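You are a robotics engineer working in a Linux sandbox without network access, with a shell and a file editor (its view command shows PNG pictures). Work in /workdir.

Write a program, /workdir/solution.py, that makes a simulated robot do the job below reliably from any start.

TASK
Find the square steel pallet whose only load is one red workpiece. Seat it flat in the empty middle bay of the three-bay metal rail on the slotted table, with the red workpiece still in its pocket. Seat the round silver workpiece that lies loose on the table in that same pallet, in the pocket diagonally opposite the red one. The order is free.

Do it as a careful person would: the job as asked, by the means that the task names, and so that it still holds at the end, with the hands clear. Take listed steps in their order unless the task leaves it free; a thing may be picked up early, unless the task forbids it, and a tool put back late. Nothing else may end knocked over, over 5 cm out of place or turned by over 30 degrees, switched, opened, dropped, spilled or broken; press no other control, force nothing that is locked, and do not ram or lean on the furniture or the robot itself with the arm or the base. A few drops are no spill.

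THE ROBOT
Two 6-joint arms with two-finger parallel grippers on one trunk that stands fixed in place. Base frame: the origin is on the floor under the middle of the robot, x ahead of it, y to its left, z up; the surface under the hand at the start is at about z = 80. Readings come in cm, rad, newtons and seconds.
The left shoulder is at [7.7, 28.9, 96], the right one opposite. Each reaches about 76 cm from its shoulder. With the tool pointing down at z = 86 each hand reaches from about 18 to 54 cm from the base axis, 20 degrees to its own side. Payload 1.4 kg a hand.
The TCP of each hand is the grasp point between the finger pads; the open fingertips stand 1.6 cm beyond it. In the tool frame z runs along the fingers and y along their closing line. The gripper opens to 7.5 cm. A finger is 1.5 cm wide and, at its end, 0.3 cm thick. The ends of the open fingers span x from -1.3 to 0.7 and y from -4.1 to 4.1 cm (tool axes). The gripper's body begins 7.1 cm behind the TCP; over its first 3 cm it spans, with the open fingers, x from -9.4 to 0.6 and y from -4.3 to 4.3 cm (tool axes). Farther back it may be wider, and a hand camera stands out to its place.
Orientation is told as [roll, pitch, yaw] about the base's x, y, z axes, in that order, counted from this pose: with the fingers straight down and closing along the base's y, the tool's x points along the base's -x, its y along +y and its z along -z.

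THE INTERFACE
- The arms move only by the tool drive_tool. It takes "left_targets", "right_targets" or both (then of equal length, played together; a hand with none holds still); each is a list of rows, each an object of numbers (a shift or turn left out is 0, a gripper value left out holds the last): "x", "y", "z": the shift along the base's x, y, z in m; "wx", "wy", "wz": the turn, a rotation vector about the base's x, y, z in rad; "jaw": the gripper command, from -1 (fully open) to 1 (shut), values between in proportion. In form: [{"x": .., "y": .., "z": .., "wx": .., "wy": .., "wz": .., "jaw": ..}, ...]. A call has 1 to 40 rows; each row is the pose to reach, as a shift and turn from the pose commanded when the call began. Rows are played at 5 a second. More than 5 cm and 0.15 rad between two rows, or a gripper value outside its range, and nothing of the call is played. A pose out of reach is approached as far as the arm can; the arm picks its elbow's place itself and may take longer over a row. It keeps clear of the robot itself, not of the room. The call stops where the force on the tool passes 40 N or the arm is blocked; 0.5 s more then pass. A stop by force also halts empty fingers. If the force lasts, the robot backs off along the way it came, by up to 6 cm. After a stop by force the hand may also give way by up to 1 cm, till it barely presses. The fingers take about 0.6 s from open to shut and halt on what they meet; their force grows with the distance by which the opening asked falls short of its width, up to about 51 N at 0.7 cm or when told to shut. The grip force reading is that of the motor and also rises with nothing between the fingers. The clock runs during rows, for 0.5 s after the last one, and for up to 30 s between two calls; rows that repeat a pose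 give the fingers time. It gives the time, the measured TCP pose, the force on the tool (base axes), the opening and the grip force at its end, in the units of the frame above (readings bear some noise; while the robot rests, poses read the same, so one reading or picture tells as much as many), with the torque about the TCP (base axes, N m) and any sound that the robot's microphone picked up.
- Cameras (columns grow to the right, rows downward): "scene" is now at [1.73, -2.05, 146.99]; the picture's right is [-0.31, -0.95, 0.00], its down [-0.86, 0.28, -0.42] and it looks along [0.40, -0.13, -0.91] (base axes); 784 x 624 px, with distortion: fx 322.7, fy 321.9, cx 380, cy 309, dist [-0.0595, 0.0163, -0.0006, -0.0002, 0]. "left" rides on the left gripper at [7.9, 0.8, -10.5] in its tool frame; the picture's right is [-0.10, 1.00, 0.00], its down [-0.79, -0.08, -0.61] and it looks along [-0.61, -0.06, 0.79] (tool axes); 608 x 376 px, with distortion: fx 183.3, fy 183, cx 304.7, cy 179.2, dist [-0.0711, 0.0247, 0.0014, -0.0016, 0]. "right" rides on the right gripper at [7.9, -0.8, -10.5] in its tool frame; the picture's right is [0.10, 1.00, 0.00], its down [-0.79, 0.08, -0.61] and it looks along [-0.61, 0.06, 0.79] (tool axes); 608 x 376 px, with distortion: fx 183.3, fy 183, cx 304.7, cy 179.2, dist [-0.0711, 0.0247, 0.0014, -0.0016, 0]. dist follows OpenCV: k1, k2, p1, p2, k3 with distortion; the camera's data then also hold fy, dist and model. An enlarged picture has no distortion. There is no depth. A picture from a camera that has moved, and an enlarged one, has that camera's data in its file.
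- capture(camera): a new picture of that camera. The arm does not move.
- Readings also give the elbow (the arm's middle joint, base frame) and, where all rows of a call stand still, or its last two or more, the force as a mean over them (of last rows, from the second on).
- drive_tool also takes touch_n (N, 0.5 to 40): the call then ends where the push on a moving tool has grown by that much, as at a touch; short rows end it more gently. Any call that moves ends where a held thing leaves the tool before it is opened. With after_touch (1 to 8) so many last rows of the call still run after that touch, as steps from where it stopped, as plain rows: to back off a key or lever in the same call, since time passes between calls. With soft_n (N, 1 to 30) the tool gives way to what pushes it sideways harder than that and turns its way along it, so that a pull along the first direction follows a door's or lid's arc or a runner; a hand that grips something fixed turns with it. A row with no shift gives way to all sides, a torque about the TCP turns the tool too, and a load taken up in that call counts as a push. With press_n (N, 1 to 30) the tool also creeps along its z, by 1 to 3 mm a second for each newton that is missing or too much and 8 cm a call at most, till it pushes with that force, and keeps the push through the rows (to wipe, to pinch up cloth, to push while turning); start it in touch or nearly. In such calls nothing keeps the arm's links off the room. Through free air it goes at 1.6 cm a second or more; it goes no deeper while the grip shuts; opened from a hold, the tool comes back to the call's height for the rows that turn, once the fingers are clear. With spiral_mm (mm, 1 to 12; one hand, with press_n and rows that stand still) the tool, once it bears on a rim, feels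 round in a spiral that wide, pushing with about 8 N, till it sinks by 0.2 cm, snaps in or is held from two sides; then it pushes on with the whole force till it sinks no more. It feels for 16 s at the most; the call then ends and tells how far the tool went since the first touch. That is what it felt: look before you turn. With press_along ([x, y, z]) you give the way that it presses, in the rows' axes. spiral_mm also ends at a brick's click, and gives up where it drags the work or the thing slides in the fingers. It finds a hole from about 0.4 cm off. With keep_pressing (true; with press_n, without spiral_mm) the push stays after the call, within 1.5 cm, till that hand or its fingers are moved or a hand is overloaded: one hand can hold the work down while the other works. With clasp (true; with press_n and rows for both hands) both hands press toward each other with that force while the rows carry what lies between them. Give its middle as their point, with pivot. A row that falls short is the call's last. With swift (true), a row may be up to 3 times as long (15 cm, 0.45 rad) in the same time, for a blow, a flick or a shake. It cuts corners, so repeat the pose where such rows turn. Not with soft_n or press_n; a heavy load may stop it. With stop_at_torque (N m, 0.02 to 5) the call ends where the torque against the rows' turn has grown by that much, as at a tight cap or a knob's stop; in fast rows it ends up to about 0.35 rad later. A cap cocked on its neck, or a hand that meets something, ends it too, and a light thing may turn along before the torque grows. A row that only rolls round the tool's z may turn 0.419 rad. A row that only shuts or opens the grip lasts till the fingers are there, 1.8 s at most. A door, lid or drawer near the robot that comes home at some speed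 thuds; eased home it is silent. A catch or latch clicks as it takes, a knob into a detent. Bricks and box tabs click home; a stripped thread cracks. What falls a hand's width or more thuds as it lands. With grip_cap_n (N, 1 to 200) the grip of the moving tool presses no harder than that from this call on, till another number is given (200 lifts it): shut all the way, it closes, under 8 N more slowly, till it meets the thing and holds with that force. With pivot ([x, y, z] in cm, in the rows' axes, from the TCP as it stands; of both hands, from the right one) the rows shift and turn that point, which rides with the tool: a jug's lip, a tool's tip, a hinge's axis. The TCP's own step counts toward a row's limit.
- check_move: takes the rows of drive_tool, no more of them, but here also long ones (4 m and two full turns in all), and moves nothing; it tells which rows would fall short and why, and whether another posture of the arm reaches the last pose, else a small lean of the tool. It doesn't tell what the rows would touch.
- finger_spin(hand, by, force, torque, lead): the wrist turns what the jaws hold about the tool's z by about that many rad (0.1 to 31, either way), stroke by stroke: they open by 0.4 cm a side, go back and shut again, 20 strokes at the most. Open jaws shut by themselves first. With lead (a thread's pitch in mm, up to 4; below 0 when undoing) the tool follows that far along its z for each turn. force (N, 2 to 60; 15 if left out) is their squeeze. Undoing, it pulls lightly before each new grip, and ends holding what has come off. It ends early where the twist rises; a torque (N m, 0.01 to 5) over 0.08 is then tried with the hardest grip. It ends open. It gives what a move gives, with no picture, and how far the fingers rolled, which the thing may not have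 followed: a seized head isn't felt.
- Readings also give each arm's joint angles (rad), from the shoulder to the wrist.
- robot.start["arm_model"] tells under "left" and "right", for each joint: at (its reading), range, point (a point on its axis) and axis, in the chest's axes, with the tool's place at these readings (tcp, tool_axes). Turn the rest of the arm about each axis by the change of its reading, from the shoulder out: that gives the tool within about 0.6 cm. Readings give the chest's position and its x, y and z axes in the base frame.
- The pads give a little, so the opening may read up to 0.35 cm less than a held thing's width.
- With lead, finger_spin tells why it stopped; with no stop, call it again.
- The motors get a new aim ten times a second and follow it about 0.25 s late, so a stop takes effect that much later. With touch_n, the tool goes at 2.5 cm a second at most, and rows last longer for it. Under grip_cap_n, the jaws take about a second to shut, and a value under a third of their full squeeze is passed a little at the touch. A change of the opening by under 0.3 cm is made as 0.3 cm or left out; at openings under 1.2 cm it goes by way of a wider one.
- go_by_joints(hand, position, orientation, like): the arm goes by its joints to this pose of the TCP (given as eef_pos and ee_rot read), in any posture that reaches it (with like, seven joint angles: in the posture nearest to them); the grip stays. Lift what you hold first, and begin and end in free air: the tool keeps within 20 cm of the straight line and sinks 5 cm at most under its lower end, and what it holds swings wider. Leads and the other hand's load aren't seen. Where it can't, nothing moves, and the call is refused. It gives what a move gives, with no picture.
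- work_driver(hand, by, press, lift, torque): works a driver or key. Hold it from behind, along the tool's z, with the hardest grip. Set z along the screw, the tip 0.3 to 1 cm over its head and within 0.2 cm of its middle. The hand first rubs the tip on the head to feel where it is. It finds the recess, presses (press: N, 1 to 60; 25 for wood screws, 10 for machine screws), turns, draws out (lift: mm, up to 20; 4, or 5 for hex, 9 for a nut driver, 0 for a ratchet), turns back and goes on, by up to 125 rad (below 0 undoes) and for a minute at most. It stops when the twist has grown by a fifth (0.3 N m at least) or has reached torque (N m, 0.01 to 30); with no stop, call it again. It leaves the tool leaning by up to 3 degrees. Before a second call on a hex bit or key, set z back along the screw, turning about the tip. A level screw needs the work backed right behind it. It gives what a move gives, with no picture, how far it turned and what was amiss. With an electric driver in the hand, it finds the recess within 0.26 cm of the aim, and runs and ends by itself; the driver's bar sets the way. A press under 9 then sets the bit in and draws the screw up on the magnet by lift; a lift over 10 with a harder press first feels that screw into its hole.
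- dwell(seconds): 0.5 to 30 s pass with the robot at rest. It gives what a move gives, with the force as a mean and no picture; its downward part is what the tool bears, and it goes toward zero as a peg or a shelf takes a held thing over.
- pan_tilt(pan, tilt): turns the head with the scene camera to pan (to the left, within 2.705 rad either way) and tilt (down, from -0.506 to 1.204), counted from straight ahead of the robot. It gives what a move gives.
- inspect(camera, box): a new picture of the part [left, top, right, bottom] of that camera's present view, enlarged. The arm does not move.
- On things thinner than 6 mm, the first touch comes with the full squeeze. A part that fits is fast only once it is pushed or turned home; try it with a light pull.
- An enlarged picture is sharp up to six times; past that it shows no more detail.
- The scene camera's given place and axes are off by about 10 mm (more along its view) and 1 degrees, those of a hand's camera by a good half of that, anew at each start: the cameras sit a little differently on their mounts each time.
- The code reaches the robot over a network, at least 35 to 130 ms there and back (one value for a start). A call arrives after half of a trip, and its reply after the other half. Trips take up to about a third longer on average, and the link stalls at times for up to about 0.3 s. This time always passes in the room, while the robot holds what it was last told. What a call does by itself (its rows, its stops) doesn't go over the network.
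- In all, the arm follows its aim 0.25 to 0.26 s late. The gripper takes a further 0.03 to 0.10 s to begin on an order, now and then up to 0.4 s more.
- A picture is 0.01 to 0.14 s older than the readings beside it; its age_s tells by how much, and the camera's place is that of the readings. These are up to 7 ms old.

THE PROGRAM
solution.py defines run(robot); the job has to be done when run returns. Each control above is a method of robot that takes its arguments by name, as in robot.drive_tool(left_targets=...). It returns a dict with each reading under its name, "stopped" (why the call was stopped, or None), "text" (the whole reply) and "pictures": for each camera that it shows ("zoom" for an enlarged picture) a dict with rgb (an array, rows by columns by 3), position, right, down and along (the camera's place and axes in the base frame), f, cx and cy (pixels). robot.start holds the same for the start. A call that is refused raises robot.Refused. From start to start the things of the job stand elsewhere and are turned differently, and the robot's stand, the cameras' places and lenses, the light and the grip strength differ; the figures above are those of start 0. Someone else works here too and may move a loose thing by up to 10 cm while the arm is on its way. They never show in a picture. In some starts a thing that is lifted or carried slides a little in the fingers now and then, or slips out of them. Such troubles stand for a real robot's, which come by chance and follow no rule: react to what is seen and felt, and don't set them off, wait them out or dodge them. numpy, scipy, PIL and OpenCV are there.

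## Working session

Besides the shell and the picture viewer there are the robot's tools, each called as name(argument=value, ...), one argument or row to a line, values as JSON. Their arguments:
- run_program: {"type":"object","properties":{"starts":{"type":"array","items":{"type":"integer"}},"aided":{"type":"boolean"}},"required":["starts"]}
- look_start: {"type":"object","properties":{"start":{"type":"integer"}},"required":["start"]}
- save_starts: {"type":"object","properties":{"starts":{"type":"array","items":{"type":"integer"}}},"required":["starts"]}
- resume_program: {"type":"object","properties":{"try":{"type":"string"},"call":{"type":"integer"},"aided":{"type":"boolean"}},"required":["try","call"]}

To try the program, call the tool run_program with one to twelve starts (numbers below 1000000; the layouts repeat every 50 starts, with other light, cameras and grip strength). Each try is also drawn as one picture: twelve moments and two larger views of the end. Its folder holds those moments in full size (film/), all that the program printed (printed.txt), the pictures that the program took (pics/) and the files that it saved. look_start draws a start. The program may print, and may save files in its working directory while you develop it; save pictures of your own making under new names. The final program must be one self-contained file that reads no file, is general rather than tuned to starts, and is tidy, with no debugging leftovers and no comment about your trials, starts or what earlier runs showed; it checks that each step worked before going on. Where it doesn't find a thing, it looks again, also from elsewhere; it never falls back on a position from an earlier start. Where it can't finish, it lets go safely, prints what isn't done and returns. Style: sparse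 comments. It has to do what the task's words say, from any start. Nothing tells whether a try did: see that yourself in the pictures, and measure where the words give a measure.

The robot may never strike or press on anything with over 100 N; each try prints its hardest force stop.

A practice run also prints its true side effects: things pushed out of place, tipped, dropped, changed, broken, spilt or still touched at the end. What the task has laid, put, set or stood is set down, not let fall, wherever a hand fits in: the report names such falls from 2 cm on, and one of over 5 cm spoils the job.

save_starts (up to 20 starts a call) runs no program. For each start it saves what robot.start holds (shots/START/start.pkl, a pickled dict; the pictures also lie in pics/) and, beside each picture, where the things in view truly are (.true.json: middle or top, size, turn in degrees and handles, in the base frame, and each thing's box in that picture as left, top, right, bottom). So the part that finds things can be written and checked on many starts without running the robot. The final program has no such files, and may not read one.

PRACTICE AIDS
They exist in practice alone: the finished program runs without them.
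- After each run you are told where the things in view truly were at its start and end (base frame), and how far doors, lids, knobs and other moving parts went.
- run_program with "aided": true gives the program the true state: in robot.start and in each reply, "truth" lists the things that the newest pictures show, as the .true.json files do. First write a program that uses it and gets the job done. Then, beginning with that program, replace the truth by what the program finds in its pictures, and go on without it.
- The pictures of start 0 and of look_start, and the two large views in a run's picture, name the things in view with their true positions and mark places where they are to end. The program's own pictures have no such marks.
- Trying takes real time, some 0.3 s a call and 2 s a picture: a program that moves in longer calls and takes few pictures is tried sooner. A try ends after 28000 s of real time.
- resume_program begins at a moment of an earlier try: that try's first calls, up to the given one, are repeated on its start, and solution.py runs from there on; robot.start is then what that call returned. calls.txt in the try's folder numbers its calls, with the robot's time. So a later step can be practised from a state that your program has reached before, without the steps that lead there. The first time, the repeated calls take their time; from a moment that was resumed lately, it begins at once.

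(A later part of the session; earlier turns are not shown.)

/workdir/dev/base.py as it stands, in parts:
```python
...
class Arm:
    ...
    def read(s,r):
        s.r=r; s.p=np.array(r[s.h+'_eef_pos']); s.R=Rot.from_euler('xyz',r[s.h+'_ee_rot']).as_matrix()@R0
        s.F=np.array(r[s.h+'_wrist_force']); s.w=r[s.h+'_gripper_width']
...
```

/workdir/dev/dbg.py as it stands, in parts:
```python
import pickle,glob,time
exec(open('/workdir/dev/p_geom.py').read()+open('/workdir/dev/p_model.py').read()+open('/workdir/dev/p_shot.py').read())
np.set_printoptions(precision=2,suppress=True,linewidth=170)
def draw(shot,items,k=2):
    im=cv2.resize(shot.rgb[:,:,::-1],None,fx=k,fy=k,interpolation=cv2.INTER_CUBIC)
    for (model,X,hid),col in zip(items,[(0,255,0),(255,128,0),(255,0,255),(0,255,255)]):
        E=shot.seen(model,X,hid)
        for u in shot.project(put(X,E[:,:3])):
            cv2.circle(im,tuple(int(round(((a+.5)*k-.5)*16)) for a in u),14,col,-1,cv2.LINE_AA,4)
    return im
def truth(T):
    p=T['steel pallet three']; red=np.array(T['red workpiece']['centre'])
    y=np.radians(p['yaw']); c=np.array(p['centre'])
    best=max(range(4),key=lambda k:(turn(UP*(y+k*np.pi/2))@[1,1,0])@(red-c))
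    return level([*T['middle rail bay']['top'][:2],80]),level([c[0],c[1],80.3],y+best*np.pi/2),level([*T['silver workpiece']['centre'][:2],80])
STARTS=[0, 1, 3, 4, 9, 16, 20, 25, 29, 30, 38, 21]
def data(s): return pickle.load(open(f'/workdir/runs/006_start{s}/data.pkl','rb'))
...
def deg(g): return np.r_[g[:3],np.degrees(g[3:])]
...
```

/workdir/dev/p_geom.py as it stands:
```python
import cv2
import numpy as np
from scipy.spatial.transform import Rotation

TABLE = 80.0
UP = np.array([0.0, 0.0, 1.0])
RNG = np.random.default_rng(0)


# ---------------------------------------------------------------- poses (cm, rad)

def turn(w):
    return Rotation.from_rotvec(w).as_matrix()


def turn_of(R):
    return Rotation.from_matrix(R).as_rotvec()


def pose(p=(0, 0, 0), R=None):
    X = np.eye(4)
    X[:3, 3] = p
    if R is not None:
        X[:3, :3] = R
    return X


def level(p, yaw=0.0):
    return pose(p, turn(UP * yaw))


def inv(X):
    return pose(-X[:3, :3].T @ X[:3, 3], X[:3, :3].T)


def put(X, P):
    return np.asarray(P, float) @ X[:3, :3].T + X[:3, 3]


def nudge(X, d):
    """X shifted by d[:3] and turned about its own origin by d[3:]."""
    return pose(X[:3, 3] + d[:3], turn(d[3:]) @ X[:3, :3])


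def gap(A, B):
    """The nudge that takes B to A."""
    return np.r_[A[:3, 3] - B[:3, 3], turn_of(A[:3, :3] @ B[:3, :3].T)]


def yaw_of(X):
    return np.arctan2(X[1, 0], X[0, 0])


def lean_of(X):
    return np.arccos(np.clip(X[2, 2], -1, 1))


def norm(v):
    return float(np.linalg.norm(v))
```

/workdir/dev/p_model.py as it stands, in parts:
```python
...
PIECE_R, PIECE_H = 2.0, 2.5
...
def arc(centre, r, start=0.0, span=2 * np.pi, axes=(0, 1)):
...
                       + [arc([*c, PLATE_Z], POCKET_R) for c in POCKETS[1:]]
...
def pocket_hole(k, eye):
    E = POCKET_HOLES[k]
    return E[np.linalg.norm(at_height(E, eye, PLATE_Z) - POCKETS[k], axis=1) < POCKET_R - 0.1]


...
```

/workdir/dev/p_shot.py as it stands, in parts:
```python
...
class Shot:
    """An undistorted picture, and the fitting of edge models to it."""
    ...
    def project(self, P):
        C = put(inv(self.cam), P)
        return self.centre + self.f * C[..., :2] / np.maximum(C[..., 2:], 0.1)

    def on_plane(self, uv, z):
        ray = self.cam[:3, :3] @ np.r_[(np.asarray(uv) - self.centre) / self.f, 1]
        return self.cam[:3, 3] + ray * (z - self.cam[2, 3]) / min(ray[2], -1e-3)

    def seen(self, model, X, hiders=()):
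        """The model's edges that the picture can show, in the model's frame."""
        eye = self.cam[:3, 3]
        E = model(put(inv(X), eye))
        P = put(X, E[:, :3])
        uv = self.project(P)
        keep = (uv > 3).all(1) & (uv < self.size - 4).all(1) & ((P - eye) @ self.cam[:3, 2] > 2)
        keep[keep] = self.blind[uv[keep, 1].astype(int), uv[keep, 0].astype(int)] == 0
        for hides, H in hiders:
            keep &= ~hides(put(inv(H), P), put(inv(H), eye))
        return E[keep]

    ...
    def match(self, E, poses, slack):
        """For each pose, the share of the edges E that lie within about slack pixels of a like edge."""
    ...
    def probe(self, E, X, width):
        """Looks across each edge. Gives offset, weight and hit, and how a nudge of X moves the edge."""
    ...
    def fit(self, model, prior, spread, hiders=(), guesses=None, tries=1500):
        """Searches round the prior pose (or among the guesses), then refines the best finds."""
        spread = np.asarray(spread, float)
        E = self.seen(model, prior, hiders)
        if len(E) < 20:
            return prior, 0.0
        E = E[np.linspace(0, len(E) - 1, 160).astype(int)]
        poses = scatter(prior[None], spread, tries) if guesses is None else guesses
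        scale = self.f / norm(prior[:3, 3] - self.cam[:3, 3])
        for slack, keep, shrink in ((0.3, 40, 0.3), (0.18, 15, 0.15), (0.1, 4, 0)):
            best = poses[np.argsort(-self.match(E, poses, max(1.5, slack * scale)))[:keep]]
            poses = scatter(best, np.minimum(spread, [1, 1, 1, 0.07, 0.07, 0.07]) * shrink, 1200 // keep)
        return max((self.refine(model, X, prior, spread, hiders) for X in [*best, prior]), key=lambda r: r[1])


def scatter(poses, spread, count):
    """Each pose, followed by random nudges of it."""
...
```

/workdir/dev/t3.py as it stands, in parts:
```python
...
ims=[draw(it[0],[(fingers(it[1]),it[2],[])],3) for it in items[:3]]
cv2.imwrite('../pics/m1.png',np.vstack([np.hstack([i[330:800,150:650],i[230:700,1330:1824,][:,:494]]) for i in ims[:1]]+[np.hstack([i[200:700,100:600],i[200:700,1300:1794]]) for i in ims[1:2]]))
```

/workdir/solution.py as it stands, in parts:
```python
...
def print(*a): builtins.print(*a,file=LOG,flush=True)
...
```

View /workdir/pics/m1.png

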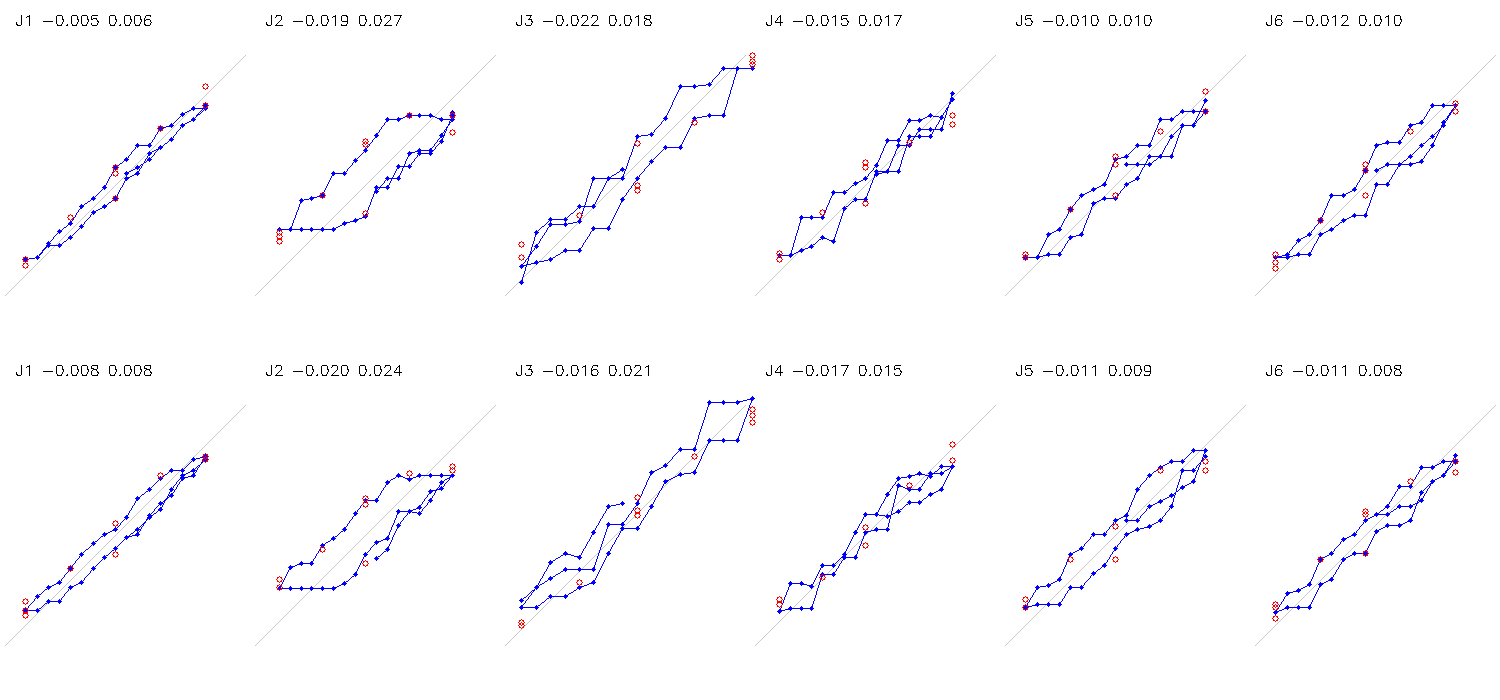

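```bash
cd /workdir/dev; python3 - <<'E'
t=open('p_shot.py').read()
old=t[t.index("        for slack, keep, shrink in"):t.index("        return max((self.refine")]
new='''        stages = ((0.5, 150, 0.4), (0.3, 50, 0.25), (0.18, 20, 0.12), (0.1, 6, 0))
        for slack, keep, shrink in stages if len(poses) > 5000 else ((0.2, 20, 0.2), (0.1, 4, 0)):
            best = poses[np.argsort(-self.match(E, poses, max(1.5, slack * scale)))[:keep]]
            poses = scatter(best, np.minimum(spread, [1, 1, 1, 0.07, 0.07, 0.07]) * shrink, 60)
'''
t=t.replace(old,new)
t=t.replace('''    def seen(self''','''    def colour(self, P):
        """The median colour at these points."""
        uv = np.clip(np.rint(self.project(P)), 0, self.size - 1).astype(int)
        return np.median(self.rgb[uv[:, 1], uv[:, 0]], axis=0)

    def seen(self''')
open('p_shot.py','w').write(t)
E
cat > p_find.py <<'E'
# ---------------------------------------------------------------- finding things

def is_red(rgb):
    r, g, b = np.moveaxis(np.asarray(rgb, float), -1, 0)
    return (r > 60) & (r > 1.55 * g) & (r > 1.5 * b) & (g - b < 0.3 * (r - b))


def peaks(scores, places, apart, count):
    """Indices of the best scores whose places lie apart."""
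    scores, found = scores.astype(float), []
    while len(found) < count and scores.max() > -np.inf:
        found.append(int(scores.argmax()))
        scores[np.linalg.norm(places - places[found[-1]], axis=1) < apart] = -np.inf
    return found


def rail_guesses(shot):
    """Dark, rail-sized rectangles on a brighter ground."""
    grey, found = np.log(shot.rgb.astype(np.float32).mean(2) + 20), []
    a, b = np.meshgrid(np.arange(10, 90, 0.5), np.arange(-55, 55, 0.5), indexing='ij')
    for yaw in np.radians(np.arange(-24, 25, 3)):
        P = put(level(UP * (TABLE + 1), yaw), np.dstack([a, b, 0 * a]))
        uv = shot.project(P).astype(np.float32)
        top = cv2.remap(grey, uv[..., 0], uv[..., 1], cv2.INTER_LINEAR, borderMode=cv2.BORDER_REPLICATE)
        inner, core, outer = (cv2.boxFilter(top, -1, size, normalize=False) for size in ((75, 25), (71, 17), (83, 33)))
        contrast = (outer - inner) / (83 * 33 - 75 * 25) - (inner - core) / (75 * 25 - 71 * 17)
        found.append(np.c_[contrast.ravel(), P.reshape(-1, 3)[:, :2], np.full(a.size, yaw)])
    found = np.vstack(found)
    found = found[np.argsort(-found[:, 0])[:20000]]
    return [level([*found[k, 1:3], TABLE], found[k, 3]) for k in peaks(found[:, 0], found[:, 1:3], 4, 4)]


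def red_spots(shot):
    """Places of red patches that are about as large as a workpiece."""
    mask = cv2.morphologyEx(is_red(cv2.blur(shot.rgb, (3, 3))).astype(np.uint8), cv2.MORPH_OPEN, np.ones((5, 5)))
    _, _, stats, centres = cv2.connectedComponentsWithStats(mask)
    spots = []
    for area, uv in zip(stats[1:, 4], centres[1:]):
        P = shot.on_plane(uv, TABLE + 2.4)
        if 4 < area * (norm(P - shot.cam[:3, 3]) / shot.f) ** 2 < 32:
            spots.append(P)
    return spots


def pallet_at(shot, red, hiders):
    """The pallet, in any turn, round a red workpiece at this place."""
    starts = [level(red - turn(UP * a) @ [PITCH, PITCH, 2.1], a) for a in np.radians(np.arange(0, 360, 3))]
    E = PLATE_RIMS[::2]
    poses = scatter(np.array(starts), np.array([0.35, 0.35, 0.2, 0.02, 0.02, 0.02]), 100)
    scores = shot.match(E, poses, 0.2 * shot.f / norm(red - shot.cam[:3, 3]))
    fits = [shot.fit(pallet_edges, poses[k], [0.3, 0.3, 0.3, 0.05, 0.05, 0.04], hiders)
            for k in peaks(scores, poses[:, :2, 3], 1.0, 3)]
    return max(fits, key=lambda r: r[1])


def pocket_is_empty(shot, pallet, k):
    E = shot.seen(lambda eye: pocket_hole(k, eye), pallet)
    return len(E) > 5 and shot.probe(E, pallet, 2)[2] > 0.3


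def piece_guesses(shot, centre, reach, z, count):
    """The best places for an upright workpiece with its foot at z."""
    offsets = np.stack(np.meshgrid(*[np.arange(-2, 2, 0.25)] * 2), -1).reshape(-1, 2)
    scores, poses = [], []
    for dx in np.arange(-reach[0], reach[0] + 1, 4.0):
        for dy in np.arange(-reach[1], reach[1] + 1, 4.0):
            X = level([centre[0] + dx, centre[1] + dy, z])
            E = shot.seen(piece_edges, X)
            if len(E) > 60:
                tile = np.repeat(X[None], len(offsets), 0)
                tile[:, :2, 3] += offsets
                poses.append(tile)
                scores.append(shot.match(E[::2], tile, 0.15 * shot.f / norm(X[:3, 3] - shot.cam[:3, 3])))
    if not poses:
        return []
    poses = np.vstack(poses)
    return [poses[k] for k in peaks(np.concatenate(scores), poses[:, :2, 3], 1.5, count)]


def looks_silver(shot, X):
    top = shot.colour(put(X, arc([0, 0, PIECE_H], 1.2)[:, :3]))
    return top.min() > 45 and top.min() > 0.42 * top.max() and not is_red(top)


E
sed -i "s#+open('/workdir/dev/p_shot.py').read())#+open('/workdir/dev/p_shot.py').read()+open('/workdir/dev/p_find.py').read())#" dbg.py
cat > t5.py <<'E'
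exec(open('dbg.py').read())
ims=[]
for s in STARTS:
    d=data(s); rail,pal,sil=truth(d['T']); G={e['tag']:e for e in d['D'][::-1]}
    t=time.time(); w=Shot(G['wide']['pic']); z=Shot(G['rail']['pic'])
    gs=rail_guesses(w)
    fits=[w.fit(rail_edges,g,[.6,.8,.6,.015,.015,.025],tries=6000) for g in gs]
    X,h=max(fits,key=lambda r:r[1])
    X,h2=z.fit(rail_edges,X,[.3,.3,.6,.012,.012,.01])
    # level
    ax=np.cross(X[:3,2],UP); cam=nudge(z.cam,np.r_[0,0,0,ax]); X2=cam@inv(z.cam)@X; cam[2,3]+=80-X2[2,3]; X2[2,3]=80
    fix=inv(z.cam)@cam; w.cam=w.cam@fix; z.cam=cam
    o=f"{s} rail {[round(f[1],2) for f in fits]} {h2:.2f} err {deg(gap(X2,rail))[[0,1,5]]} raw {gap(X,rail)[:3]}"
    sp=red_spots(w); r=min(sp,key=lambda p:norm(p-X2[:3,3]))
    P,hp=pallet_at(z,r,[(rail_hides,X2)])
    o+=f" reds {len(sp)} pal {hp:.2f} {deg(gap(inv(X2)@P,inv(rail)@pal))} {[round(float(z.probe(z.seen(lambda e:pocket_hole(k,e),P),P,2)[2]),2) for k in range(4)]}"
    gs=piece_guesses(w,[44,4],[28,36],80,5)
    fits=[w.fit(piece_edges,g,[.3,.3,.2,.01,.01,.001]) for g in gs]
    S=max(fits,key=lambda r:r[1])[0]
    zs=Shot(G['silver']['pic']); zs.cam=zs.cam@fix; S2,hs=zs.fit(piece_edges,S,[.3,.3,.2,.01,.01,.001])
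    print(o.replace('np.float64',''));print('    sil',np.array([f[1] for f in fits]),'%.2f'%hs,gap(inv(X2)@S2,inv(rail)@sil)[:3],zs.colour(put(S2,arc([0,0,2.5],1.2)[:,:3])),'t %.1f'%(time.time()-t))
    if s in(0,20):
        u=(zs.project(S2[:3,3]+[0,0,1.2])*2).astype(int); ims.append(draw(zs,[(piece_edges,S2,[])])[u[1]-200:u[1]+200,u[0]-200:u[0]+200])
        sh=Shot(G['sil']['pic']); gs=piece_guesses(sh,sil[:2,3],[12,12],80,3)
        fits=[sh.fit(piece_edges,g,[.5,.5,.8,.05,.05,.001]) for g in gs]; S,h=max(fits,key=lambda r:r[1]); print([f[1] for f in fits],deg(gap(S,sil)))
        u=(sh.project(S[:3,3]+[0,0,1.2])*2).astype(int); ims.append(draw(sh,[(piece_edges,S,[])])[u[1]-200:u[1]+200,u[0]-200:u[0]+200])
cv2.imwrite('../pics/m1.png',np.hstack(ims))
E
python3 t5.py
```

```text
0 rail [(0.68), (0.47), (0.34), (0.68)] 0.63 err [-0.11  0.2  -0.36] raw [ 1.3  -0.77 -1.24] reds 3 pal 0.67 [-0.26  0.05  0.29  0.39  0.92  0.09] [0.18, 0.74, 0.82, 0.75]
    sil [0.46 0.42 0.43 0.41 0.35] 0.53 [ 0.06 -0.04  0.28] [120. 114. 101.] t 2.3
[np.float64(0.6032811097084726), np.float64(0.5997347417666818), np.float64(0.21735892242291488)] [-1.37 -0.15  0.5  -3.56  1.42  0.  ]
1 rail [(0.67), (0.45), (0.33), (0.3)] 0.59 err [-0.63 -1.01 -0.6 ] raw [-0.72 -1.57  1.47] reds 1 pal 0.64 [-0.26  0.05  0.26  0.27  0.36 -0.15] [0.14, 0.78, 0.77, 0.79]
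    sil [0.48 0.48 0.4  0.38 0.36] 0.00 [ 10.43 -13.64   0.05] [114.  116.  110.5] t 2.2
3 rail [(0.33), (0.3), (0.29), (0.33)] 0.33 err [-13.99  -1.54   0.2 ] raw [-21.48  -1.96  -6.94] reds 1 pal 0.25 [31.64  0.83  0.04  1.29 -9.88 -1.7 ] [0.13, 0.59, 0.21, 0.26]
    sil [0.36 0.35 0.34 0.36 0.32] 0.25 [43.3  -2.75 -0.08] [92.  82.5 69. ] t 2.2
4 rail [(0.45), (0.68), (0.27), (0.52)] 0.58 err [-0.51 -1.95 -1.67] raw [-0.44 -1.4  -0.23] reds 1 pal 0.65 [-0.27  0.02  0.25  0.17  0.47  0.02] [0.03, 0.68, 0.76, 0.73]
    sil [0.46 0.39 0.43 0.38 0.33] 0.61 [ 0.04 -0.04  0.15] [128.5 115.5  96. ] t 2.1
9 rail [(0.4), (0.51), (0.62), (0.69)] 0.62 err [-1.19  0.85 -0.18] raw [-1.44  1.19 -0.27] reds 1 pal 0.69 [-0.17  0.03  0.16  0.27  0.37  0.09] [0.13, 0.79, 0.82, 0.78]
    sil [0.53 0.36 0.43 0.37 0.37] 0.62 [ 0.05 -0.01  0.15] [157. 138. 118.] t 2.0
16 rail [(0.68), (0.3), (0.46), (0.27)] 0.63 err [ 0.01  0.53 -0.07] raw [ 1.12 -1.07  0.45] reds 1 pal 0.67 [-0.22  0.03  0.27  0.14  0.7  -0.24] [0.09, 0.75, 0.78, 0.79]
    sil [0.47 0.5  0.42 0.37 0.38] 0.60 [ 0.06 -0.04  0.27] [107. 105.  98.] t 2.1
20 rail [(0.68), (0.47), (0.32), (0.26)] 0.61 err [ 0.24 -1.23 -1.11] raw [ 0.9  -0.96  1.01] reds 1 pal 0.65 [-0.1  -0.01  0.07  0.36  0.32  0.32] [0.07, 0.71, 0.74, 0.79]
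    sil [0.51 0.48 0.39 0.35 0.34] 0.70 [ 0.07 -0.02  0.07] [142.  116.5  91. ] t 2.1
[np.float64(0.640088939208045), np.float64(0.2725490457246857), np.float64(0.3320510441869435)] [ 0.53 -0.82 -0.77 -1.37  0.26  0.  ]
25 rail [(0.39), (0.66), (0.28), (0.26)] 0.61 err [-0.46  1.47  0.24] raw [-0.73  1.37  0.43] reds 1 pal 0.65 [-0.16  0.    0.15  0.05  0.49  0.11] [0.12, 0.74, 0.78, 0.75]
    sil [0.5  0.37 0.4  0.35 0.32] 0.64 [ 0.1  -0.02  0.09] [126.5 113.   99. ] t 2.1
29 rail [(0.29), (0.29), (0.29), (0.25)] 0.33 err [-17.28   2.82  -0.35] raw [-22.28   3.02  -4.07] reds 1 pal 0.35 [29.04 -1.96  0.73  1.44 -9.27  0.72] [0.13, 0.47, 0.36, 0.36]
    sil [0.41 0.36 0.34 0.37 0.36] 0.39 [27.41 -0.89 -0.04] [197. 161. 125.] t 2.1
30 rail [(0.7), (0.48), (0.3), (0.7)] 0.61 err [-0.98  0.12 -0.13] raw [-1.2  -0.38 -0.47] reds 2 pal 0.66 [-0.15  0.03  0.12  0.05  0.45  0.09] [0.11, 0.78, 0.77, 0.84]
    sil [0.48 0.49 0.39 0.41 0.34] 0.00 [18.22  0.18  0.03] [53. 51. 43.] t 2.2
38 rail [(0.26), (0.34), (0.21), (0.36)] 0.26 err [-22.99 -23.78   0.52] raw [-12.04 -22.73  -1.76] reds 1 pal 0.62 [12.31 23.    1.63 -0.03  8.23 -0.1 ] [0.07, 0.76, 0.77, 0.76]
    sil [0.42 0.36 0.36 0.33 0.35] 0.00 [44.31 12.77  0.08] [168.  148.  130.5] t 1.9
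21 rail [(0.41), (0.4), (0.4), (0.31)] 0.28 err [-15.7   -4.83   0.38] raw [-21.74  -4.86  -6.5 ] reds 1 pal 0.29 [ 29.83   4.51   0.73   0.84 -12.49  -2.1 ] [0.19, 0.43, 0.21, 0.22]
    sil [0.39 0.38 0.31 0.31 0.32] 0.36 [25.91  6.84  0.03] [224. 178. 128.] t 2.2
```

View /workdir/pics/m1.png

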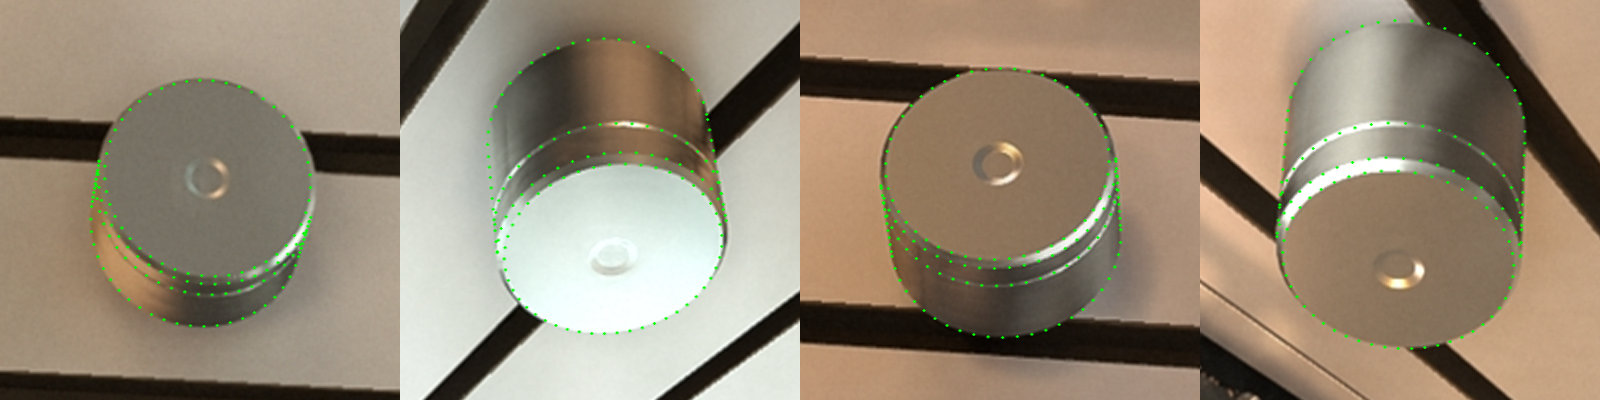

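```bash
cd /workdir; ls; ls dev runs | head -100; cat dev/p_geom.py dev/p_model.py
```

```text
dev
pics
runs
shots
solution.py
start0
tab.py
dev:
base.py
dbg.py
kin.py
mont.py
p_find.py
p_geom.py
p_model.py
p_shot.py
rect.py
t1.py
t2.py
t3.py
t4.py
t5.py

runs:
002_start1
004_start0
005_start0
006_start0
006_start1
006_start16
006_start20
006_start21
006_start25
006_start29
006_start3
006_start30
006_start38
006_start4
006_start9
007_start38
008_start0
008_start29
import cv2
import numpy as np
from scipy.spatial.transform import Rotation

TABLE = 80.0
UP = np.array([0.0, 0.0, 1.0])
RNG = np.random.default_rng(0)


# ---------------------------------------------------------------- poses (cm, rad)

def turn(w):
    return Rotation.from_rotvec(w).as_matrix()


def turn_of(R):
    return Rotation.from_matrix(R).as_rotvec()


def pose(p=(0, 0, 0), R=None):
    X = np.eye(4)
    X[:3, 3] = p
    if R is not None:
        X[:3, :3] = R
    return X


def level(p, yaw=0.0):
    return pose(p, turn(UP * yaw))


def inv(X):
    return pose(-X[:3, :3].T @ X[:3, 3], X[:3, :3].T)


def put(X, P):
    return np.asarray(P, float) @ X[:3, :3].T + X[:3, 3]


def nudge(X, d):
    """X shifted by d[:3] and turned about its own origin by d[3:]."""
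    return pose(X[:3, 3] + d[:3], turn(d[3:]) @ X[:3, :3])


def gap(A, B):
    """The nudge that takes B to A."""
    return np.r_[A[:3, 3] - B[:3, 3], turn_of(A[:3, :3] @ B[:3, :3].T)]


def yaw_of(X):
    return np.arctan2(X[1, 0], X[0, 0])


def lean_of(X):
    return np.arccos(np.clip(X[2, 2], -1, 1))


def norm(v):
    return float(np.linalg.norm(v))


# ---------------------------------------------------------------- edge models
# A model maps the eye's place, in the thing's frame, to rows of [point, step along the edge].

PITCH, POCKET_R, PLATE_Z, POCKET_Z = 2.7, 2.12, 1.35, 0.22
PIECE_R, PIECE_H = 2.0, 2.5
BAY, RAIL_END, WALL_IN, WALL_OUT, WALL_Z, TAB_Z, FLOOR_Z, DIVIDER_Z = 12.4, 18.58, 5.6, 5.75, 2.0, 2.7, 0.3, 0.85
POCKETS = PITCH * np.array([[1, 1], [-1, 1], [-1, -1], [1, -1]])  # the first holds the red workpiece
FINGER_GAP = 0.0
STEP = 0.25


def line(*corners, step=STEP):
    rows = []
    for a, b in zip(np.array(corners[:-1], float), np.array(corners[1:], float)):
        n = max(1, round(norm(b - a) / step))
        rows.append(np.c_[a + np.outer((np.arange(n) + 0.5) / n, b - a), np.tile((b - a) / n, (n, 1))])
    return np.vstack(rows)


def arc(centre, r, start=0.0, span=2 * np.pi, axes=(0, 1)):
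    n = max(8, round(r * span / STEP))
    a = start + (np.arange(n) + 0.5) * span / n
    rows = np.tile(np.r_[centre, 0.0, 0.0, 0.0], (n, 1))
    i, j = axes
    rows[:, i] += r * np.cos(a)
    rows[:, j] += r * np.sin(a)
    rows[:, 3 + i], rows[:, 3 + j] = -r * span / n * np.sin(a), r * span / n * np.cos(a)
    return rows


def facing(E, eye, side=1):
    """The part of a level, anticlockwise outline whose outer (1) or inner (-1) wall faces the eye."""
    d = eye - E[:, :3]
    return E[side * (d[:, 0] * E[:, 4] - d[:, 1] * E[:, 3]) > 0]


def at_height(P, eye, z):
    """Where the sight lines from P to the eye pass the height z."""
    rise = np.maximum(eye[2] - P[:, 2], 1e-3)
    return P[:, :2] + (eye[:2] - P[:, :2]) * np.clip((z - P[:, 2]) / rise, 0, 1)[:, None]


def behind_piece(P, eye, centre, top, r=PIECE_R + 0.2):
    a, b = P[:, :2], at_height(P, eye, top)
    d = b - a
    t = np.clip(((centre - a) * d).sum(1) / ((d * d).sum(1) + 1e-9), 0, 1)
    return (np.linalg.norm(a + t[:, None] * d - centre, axis=1) < r) & (P[:, 2] < top)


def rounded_square(z):
    side = np.vstack([line([5.2, -2.7, z], [5.2, 2.7, z]), arc([2.7, 2.7, z], 2.5, 0, np.pi / 2)])
    return np.vstack([(side.reshape(-1, 3) @ turn(UP * k * np.pi / 2).T).reshape(-1, 6) for k in range(4)])


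PLATE_RIMS = np.vstack([rounded_square(PLATE_Z), arc([0, 0, PLATE_Z], 0.73)]
                       + [arc([*c, PLATE_Z], POCKET_R) for c in POCKETS[1:]]
                       + [arc([*c, PLATE_Z + 0.02], 0.25) for c in 4.46 * np.array([[1, 0], [0, 1], [-1, 0], [0, -1]])])
PLATE_UNDER = rounded_square(PLATE_Z - 0.18)
POCKET_UNDER = np.vstack([arc([*c, PLATE_Z - 0.18], POCKET_R) for c in POCKETS[1:]])
POCKET_HOLES = [arc([*c, POCKET_Z], 1.07) for c in POCKETS]


def pocket_hole(k, eye):
    E = POCKET_HOLES[k]
    return E[np.linalg.norm(at_height(E, eye, PLATE_Z) - POCKETS[k], axis=1) < POCKET_R - 0.1]


def pallet_edges(eye):
    E = np.vstack([PLATE_RIMS, facing(PLATE_UNDER, eye), facing(POCKET_UNDER, eye, -1)]
                  + [pocket_hole(k, eye) for k in (1, 2, 3)])
    return E[~behind_piece(E, eye, POCKETS[0], POCKET_Z + PIECE_H)]


def pallet_hides(P, eye):
    hidden = behind_piece(P, eye, POCKETS[0], POCKET_Z + PIECE_H)
    for z in (0.1, PLATE_Z):
        hidden |= (P[:, 2] < z) & (np.abs(at_height(P, eye, z)).max(1) < 5.3)
    return hidden


WALL_Y = np.r_[-RAIL_END, np.add.outer([-BAY, 0, BAY], [-1.97, -1.4, 1.4, 1.97]).ravel(), RAIL_END]
WALL_TOP = np.r_[WALL_Z, [WALL_Z, TAB_Z, TAB_Z, WALL_Z] * 3, WALL_Z]


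def wall(x):
    return line(*np.c_[np.full(len(WALL_Y), x), WALL_Y, WALL_TOP])


def wall_face(x, foot):
    holes = [arc([x, y, 1.15], 0.5, axes=(1, 2)) for y in np.add.outer([-BAY, 0, BAY], [-4.3, -2.1, 2.1, 4.3]).ravel()]
    return np.vstack(holes + [line([x, y, foot], [x, y, WALL_Z]) for y in (-RAIL_END, RAIL_END)])


RAIL_TOPS = np.vstack([wall(x) for x in (-WALL_OUT, -WALL_IN, WALL_IN, WALL_OUT)]
                      + [line([-WALL_IN, y, DIVIDER_Z], [WALL_IN, y, DIVIDER_Z]) for y in (-6.6, -5.83, 5.83, 6.6)]
                      + [line([-WALL_IN, y, FLOOR_Z], [WALL_IN, y, FLOOR_Z]) for y in (-RAIL_END, RAIL_END)]
                      + [line([x, s * 3.1, FLOOR_Z], [x, s * 5.6, FLOOR_Z]) for x in (-0.28, 0.28) for s in (-1, 1)])
RAIL_SIDES = {s: np.vstack([wall_face(s * WALL_OUT, 0), line([s * WALL_OUT, -RAIL_END, 0], [s * WALL_OUT, RAIL_END, 0])])
              for s in (-1, 1)}
RAIL_INSIDES = {s: wall_face(s * WALL_IN, FLOOR_Z) for s in (-1, 1)}


def rail_hides(P, eye):
    hidden = np.zeros(len(P), bool)
    for s in (-1, 1):
        with np.errstate(divide='ignore', invalid='ignore'):
            t = (s * WALL_OUT - P[:, 0]) / (eye[0] - P[:, 0])
            y, z = (P[:, 1:3] + (eye[1:] - P[:, 1:3]) * t[:, None]).T
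        hidden |= (s * P[:, 0] < WALL_IN - 0.01) & (t > 0) & (t < 1) & (z < np.interp(y, WALL_Y, WALL_TOP + 0.15, -9, -9))
    return hidden


def rail_edges(eye):
    E = np.vstack([RAIL_TOPS] + [RAIL_SIDES[s] if s * eye[0] > WALL_IN else RAIL_INSIDES[s] for s in (-1, 1)])
    return E[~rail_hides(E, eye)]


PIECE_TOP = arc([0, 0, PIECE_H], PIECE_R - 0.11)
PIECE_RINGS = np.vstack([arc([0, 0, z], PIECE_R) for z in (0, 1.8, PIECE_H - 0.11)])


def piece_edges(eye):
    rows = [PIECE_TOP, facing(PIECE_RINGS, eye)]
    for side in (-1, 1):
        a = np.arctan2(eye[1], eye[0]) + side * np.arccos(PIECE_R / max(norm(eye[:2]), PIECE_R))
        c = PIECE_R * np.array([np.cos(a), np.sin(a)])
        rows.append(line([*c, 0], [*c, PIECE_H - 0.11]))
    return np.vstack(rows)


def finger_edges(width):
    rows = []
    for s in (-1, 1):
        y = s * (width / 2 + FINGER_GAP)
        rows += [line([0.55, y, 1.6], [-0.5, y, 1.6], step=0.08), line([-0.68, y, 1.5], [-2.38, y, -0.6], step=0.08),
                 line([0.5, y + s * 0.34, 1.4], [0.5, y + s * 0.74, -0.8], step=0.08),
                 line([0.7, y + s * 0.05, 1.37], [0.7, y + s * 0.27, 1.37], step=0.04)]
    return lambda eye: np.vstack(rows)
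```

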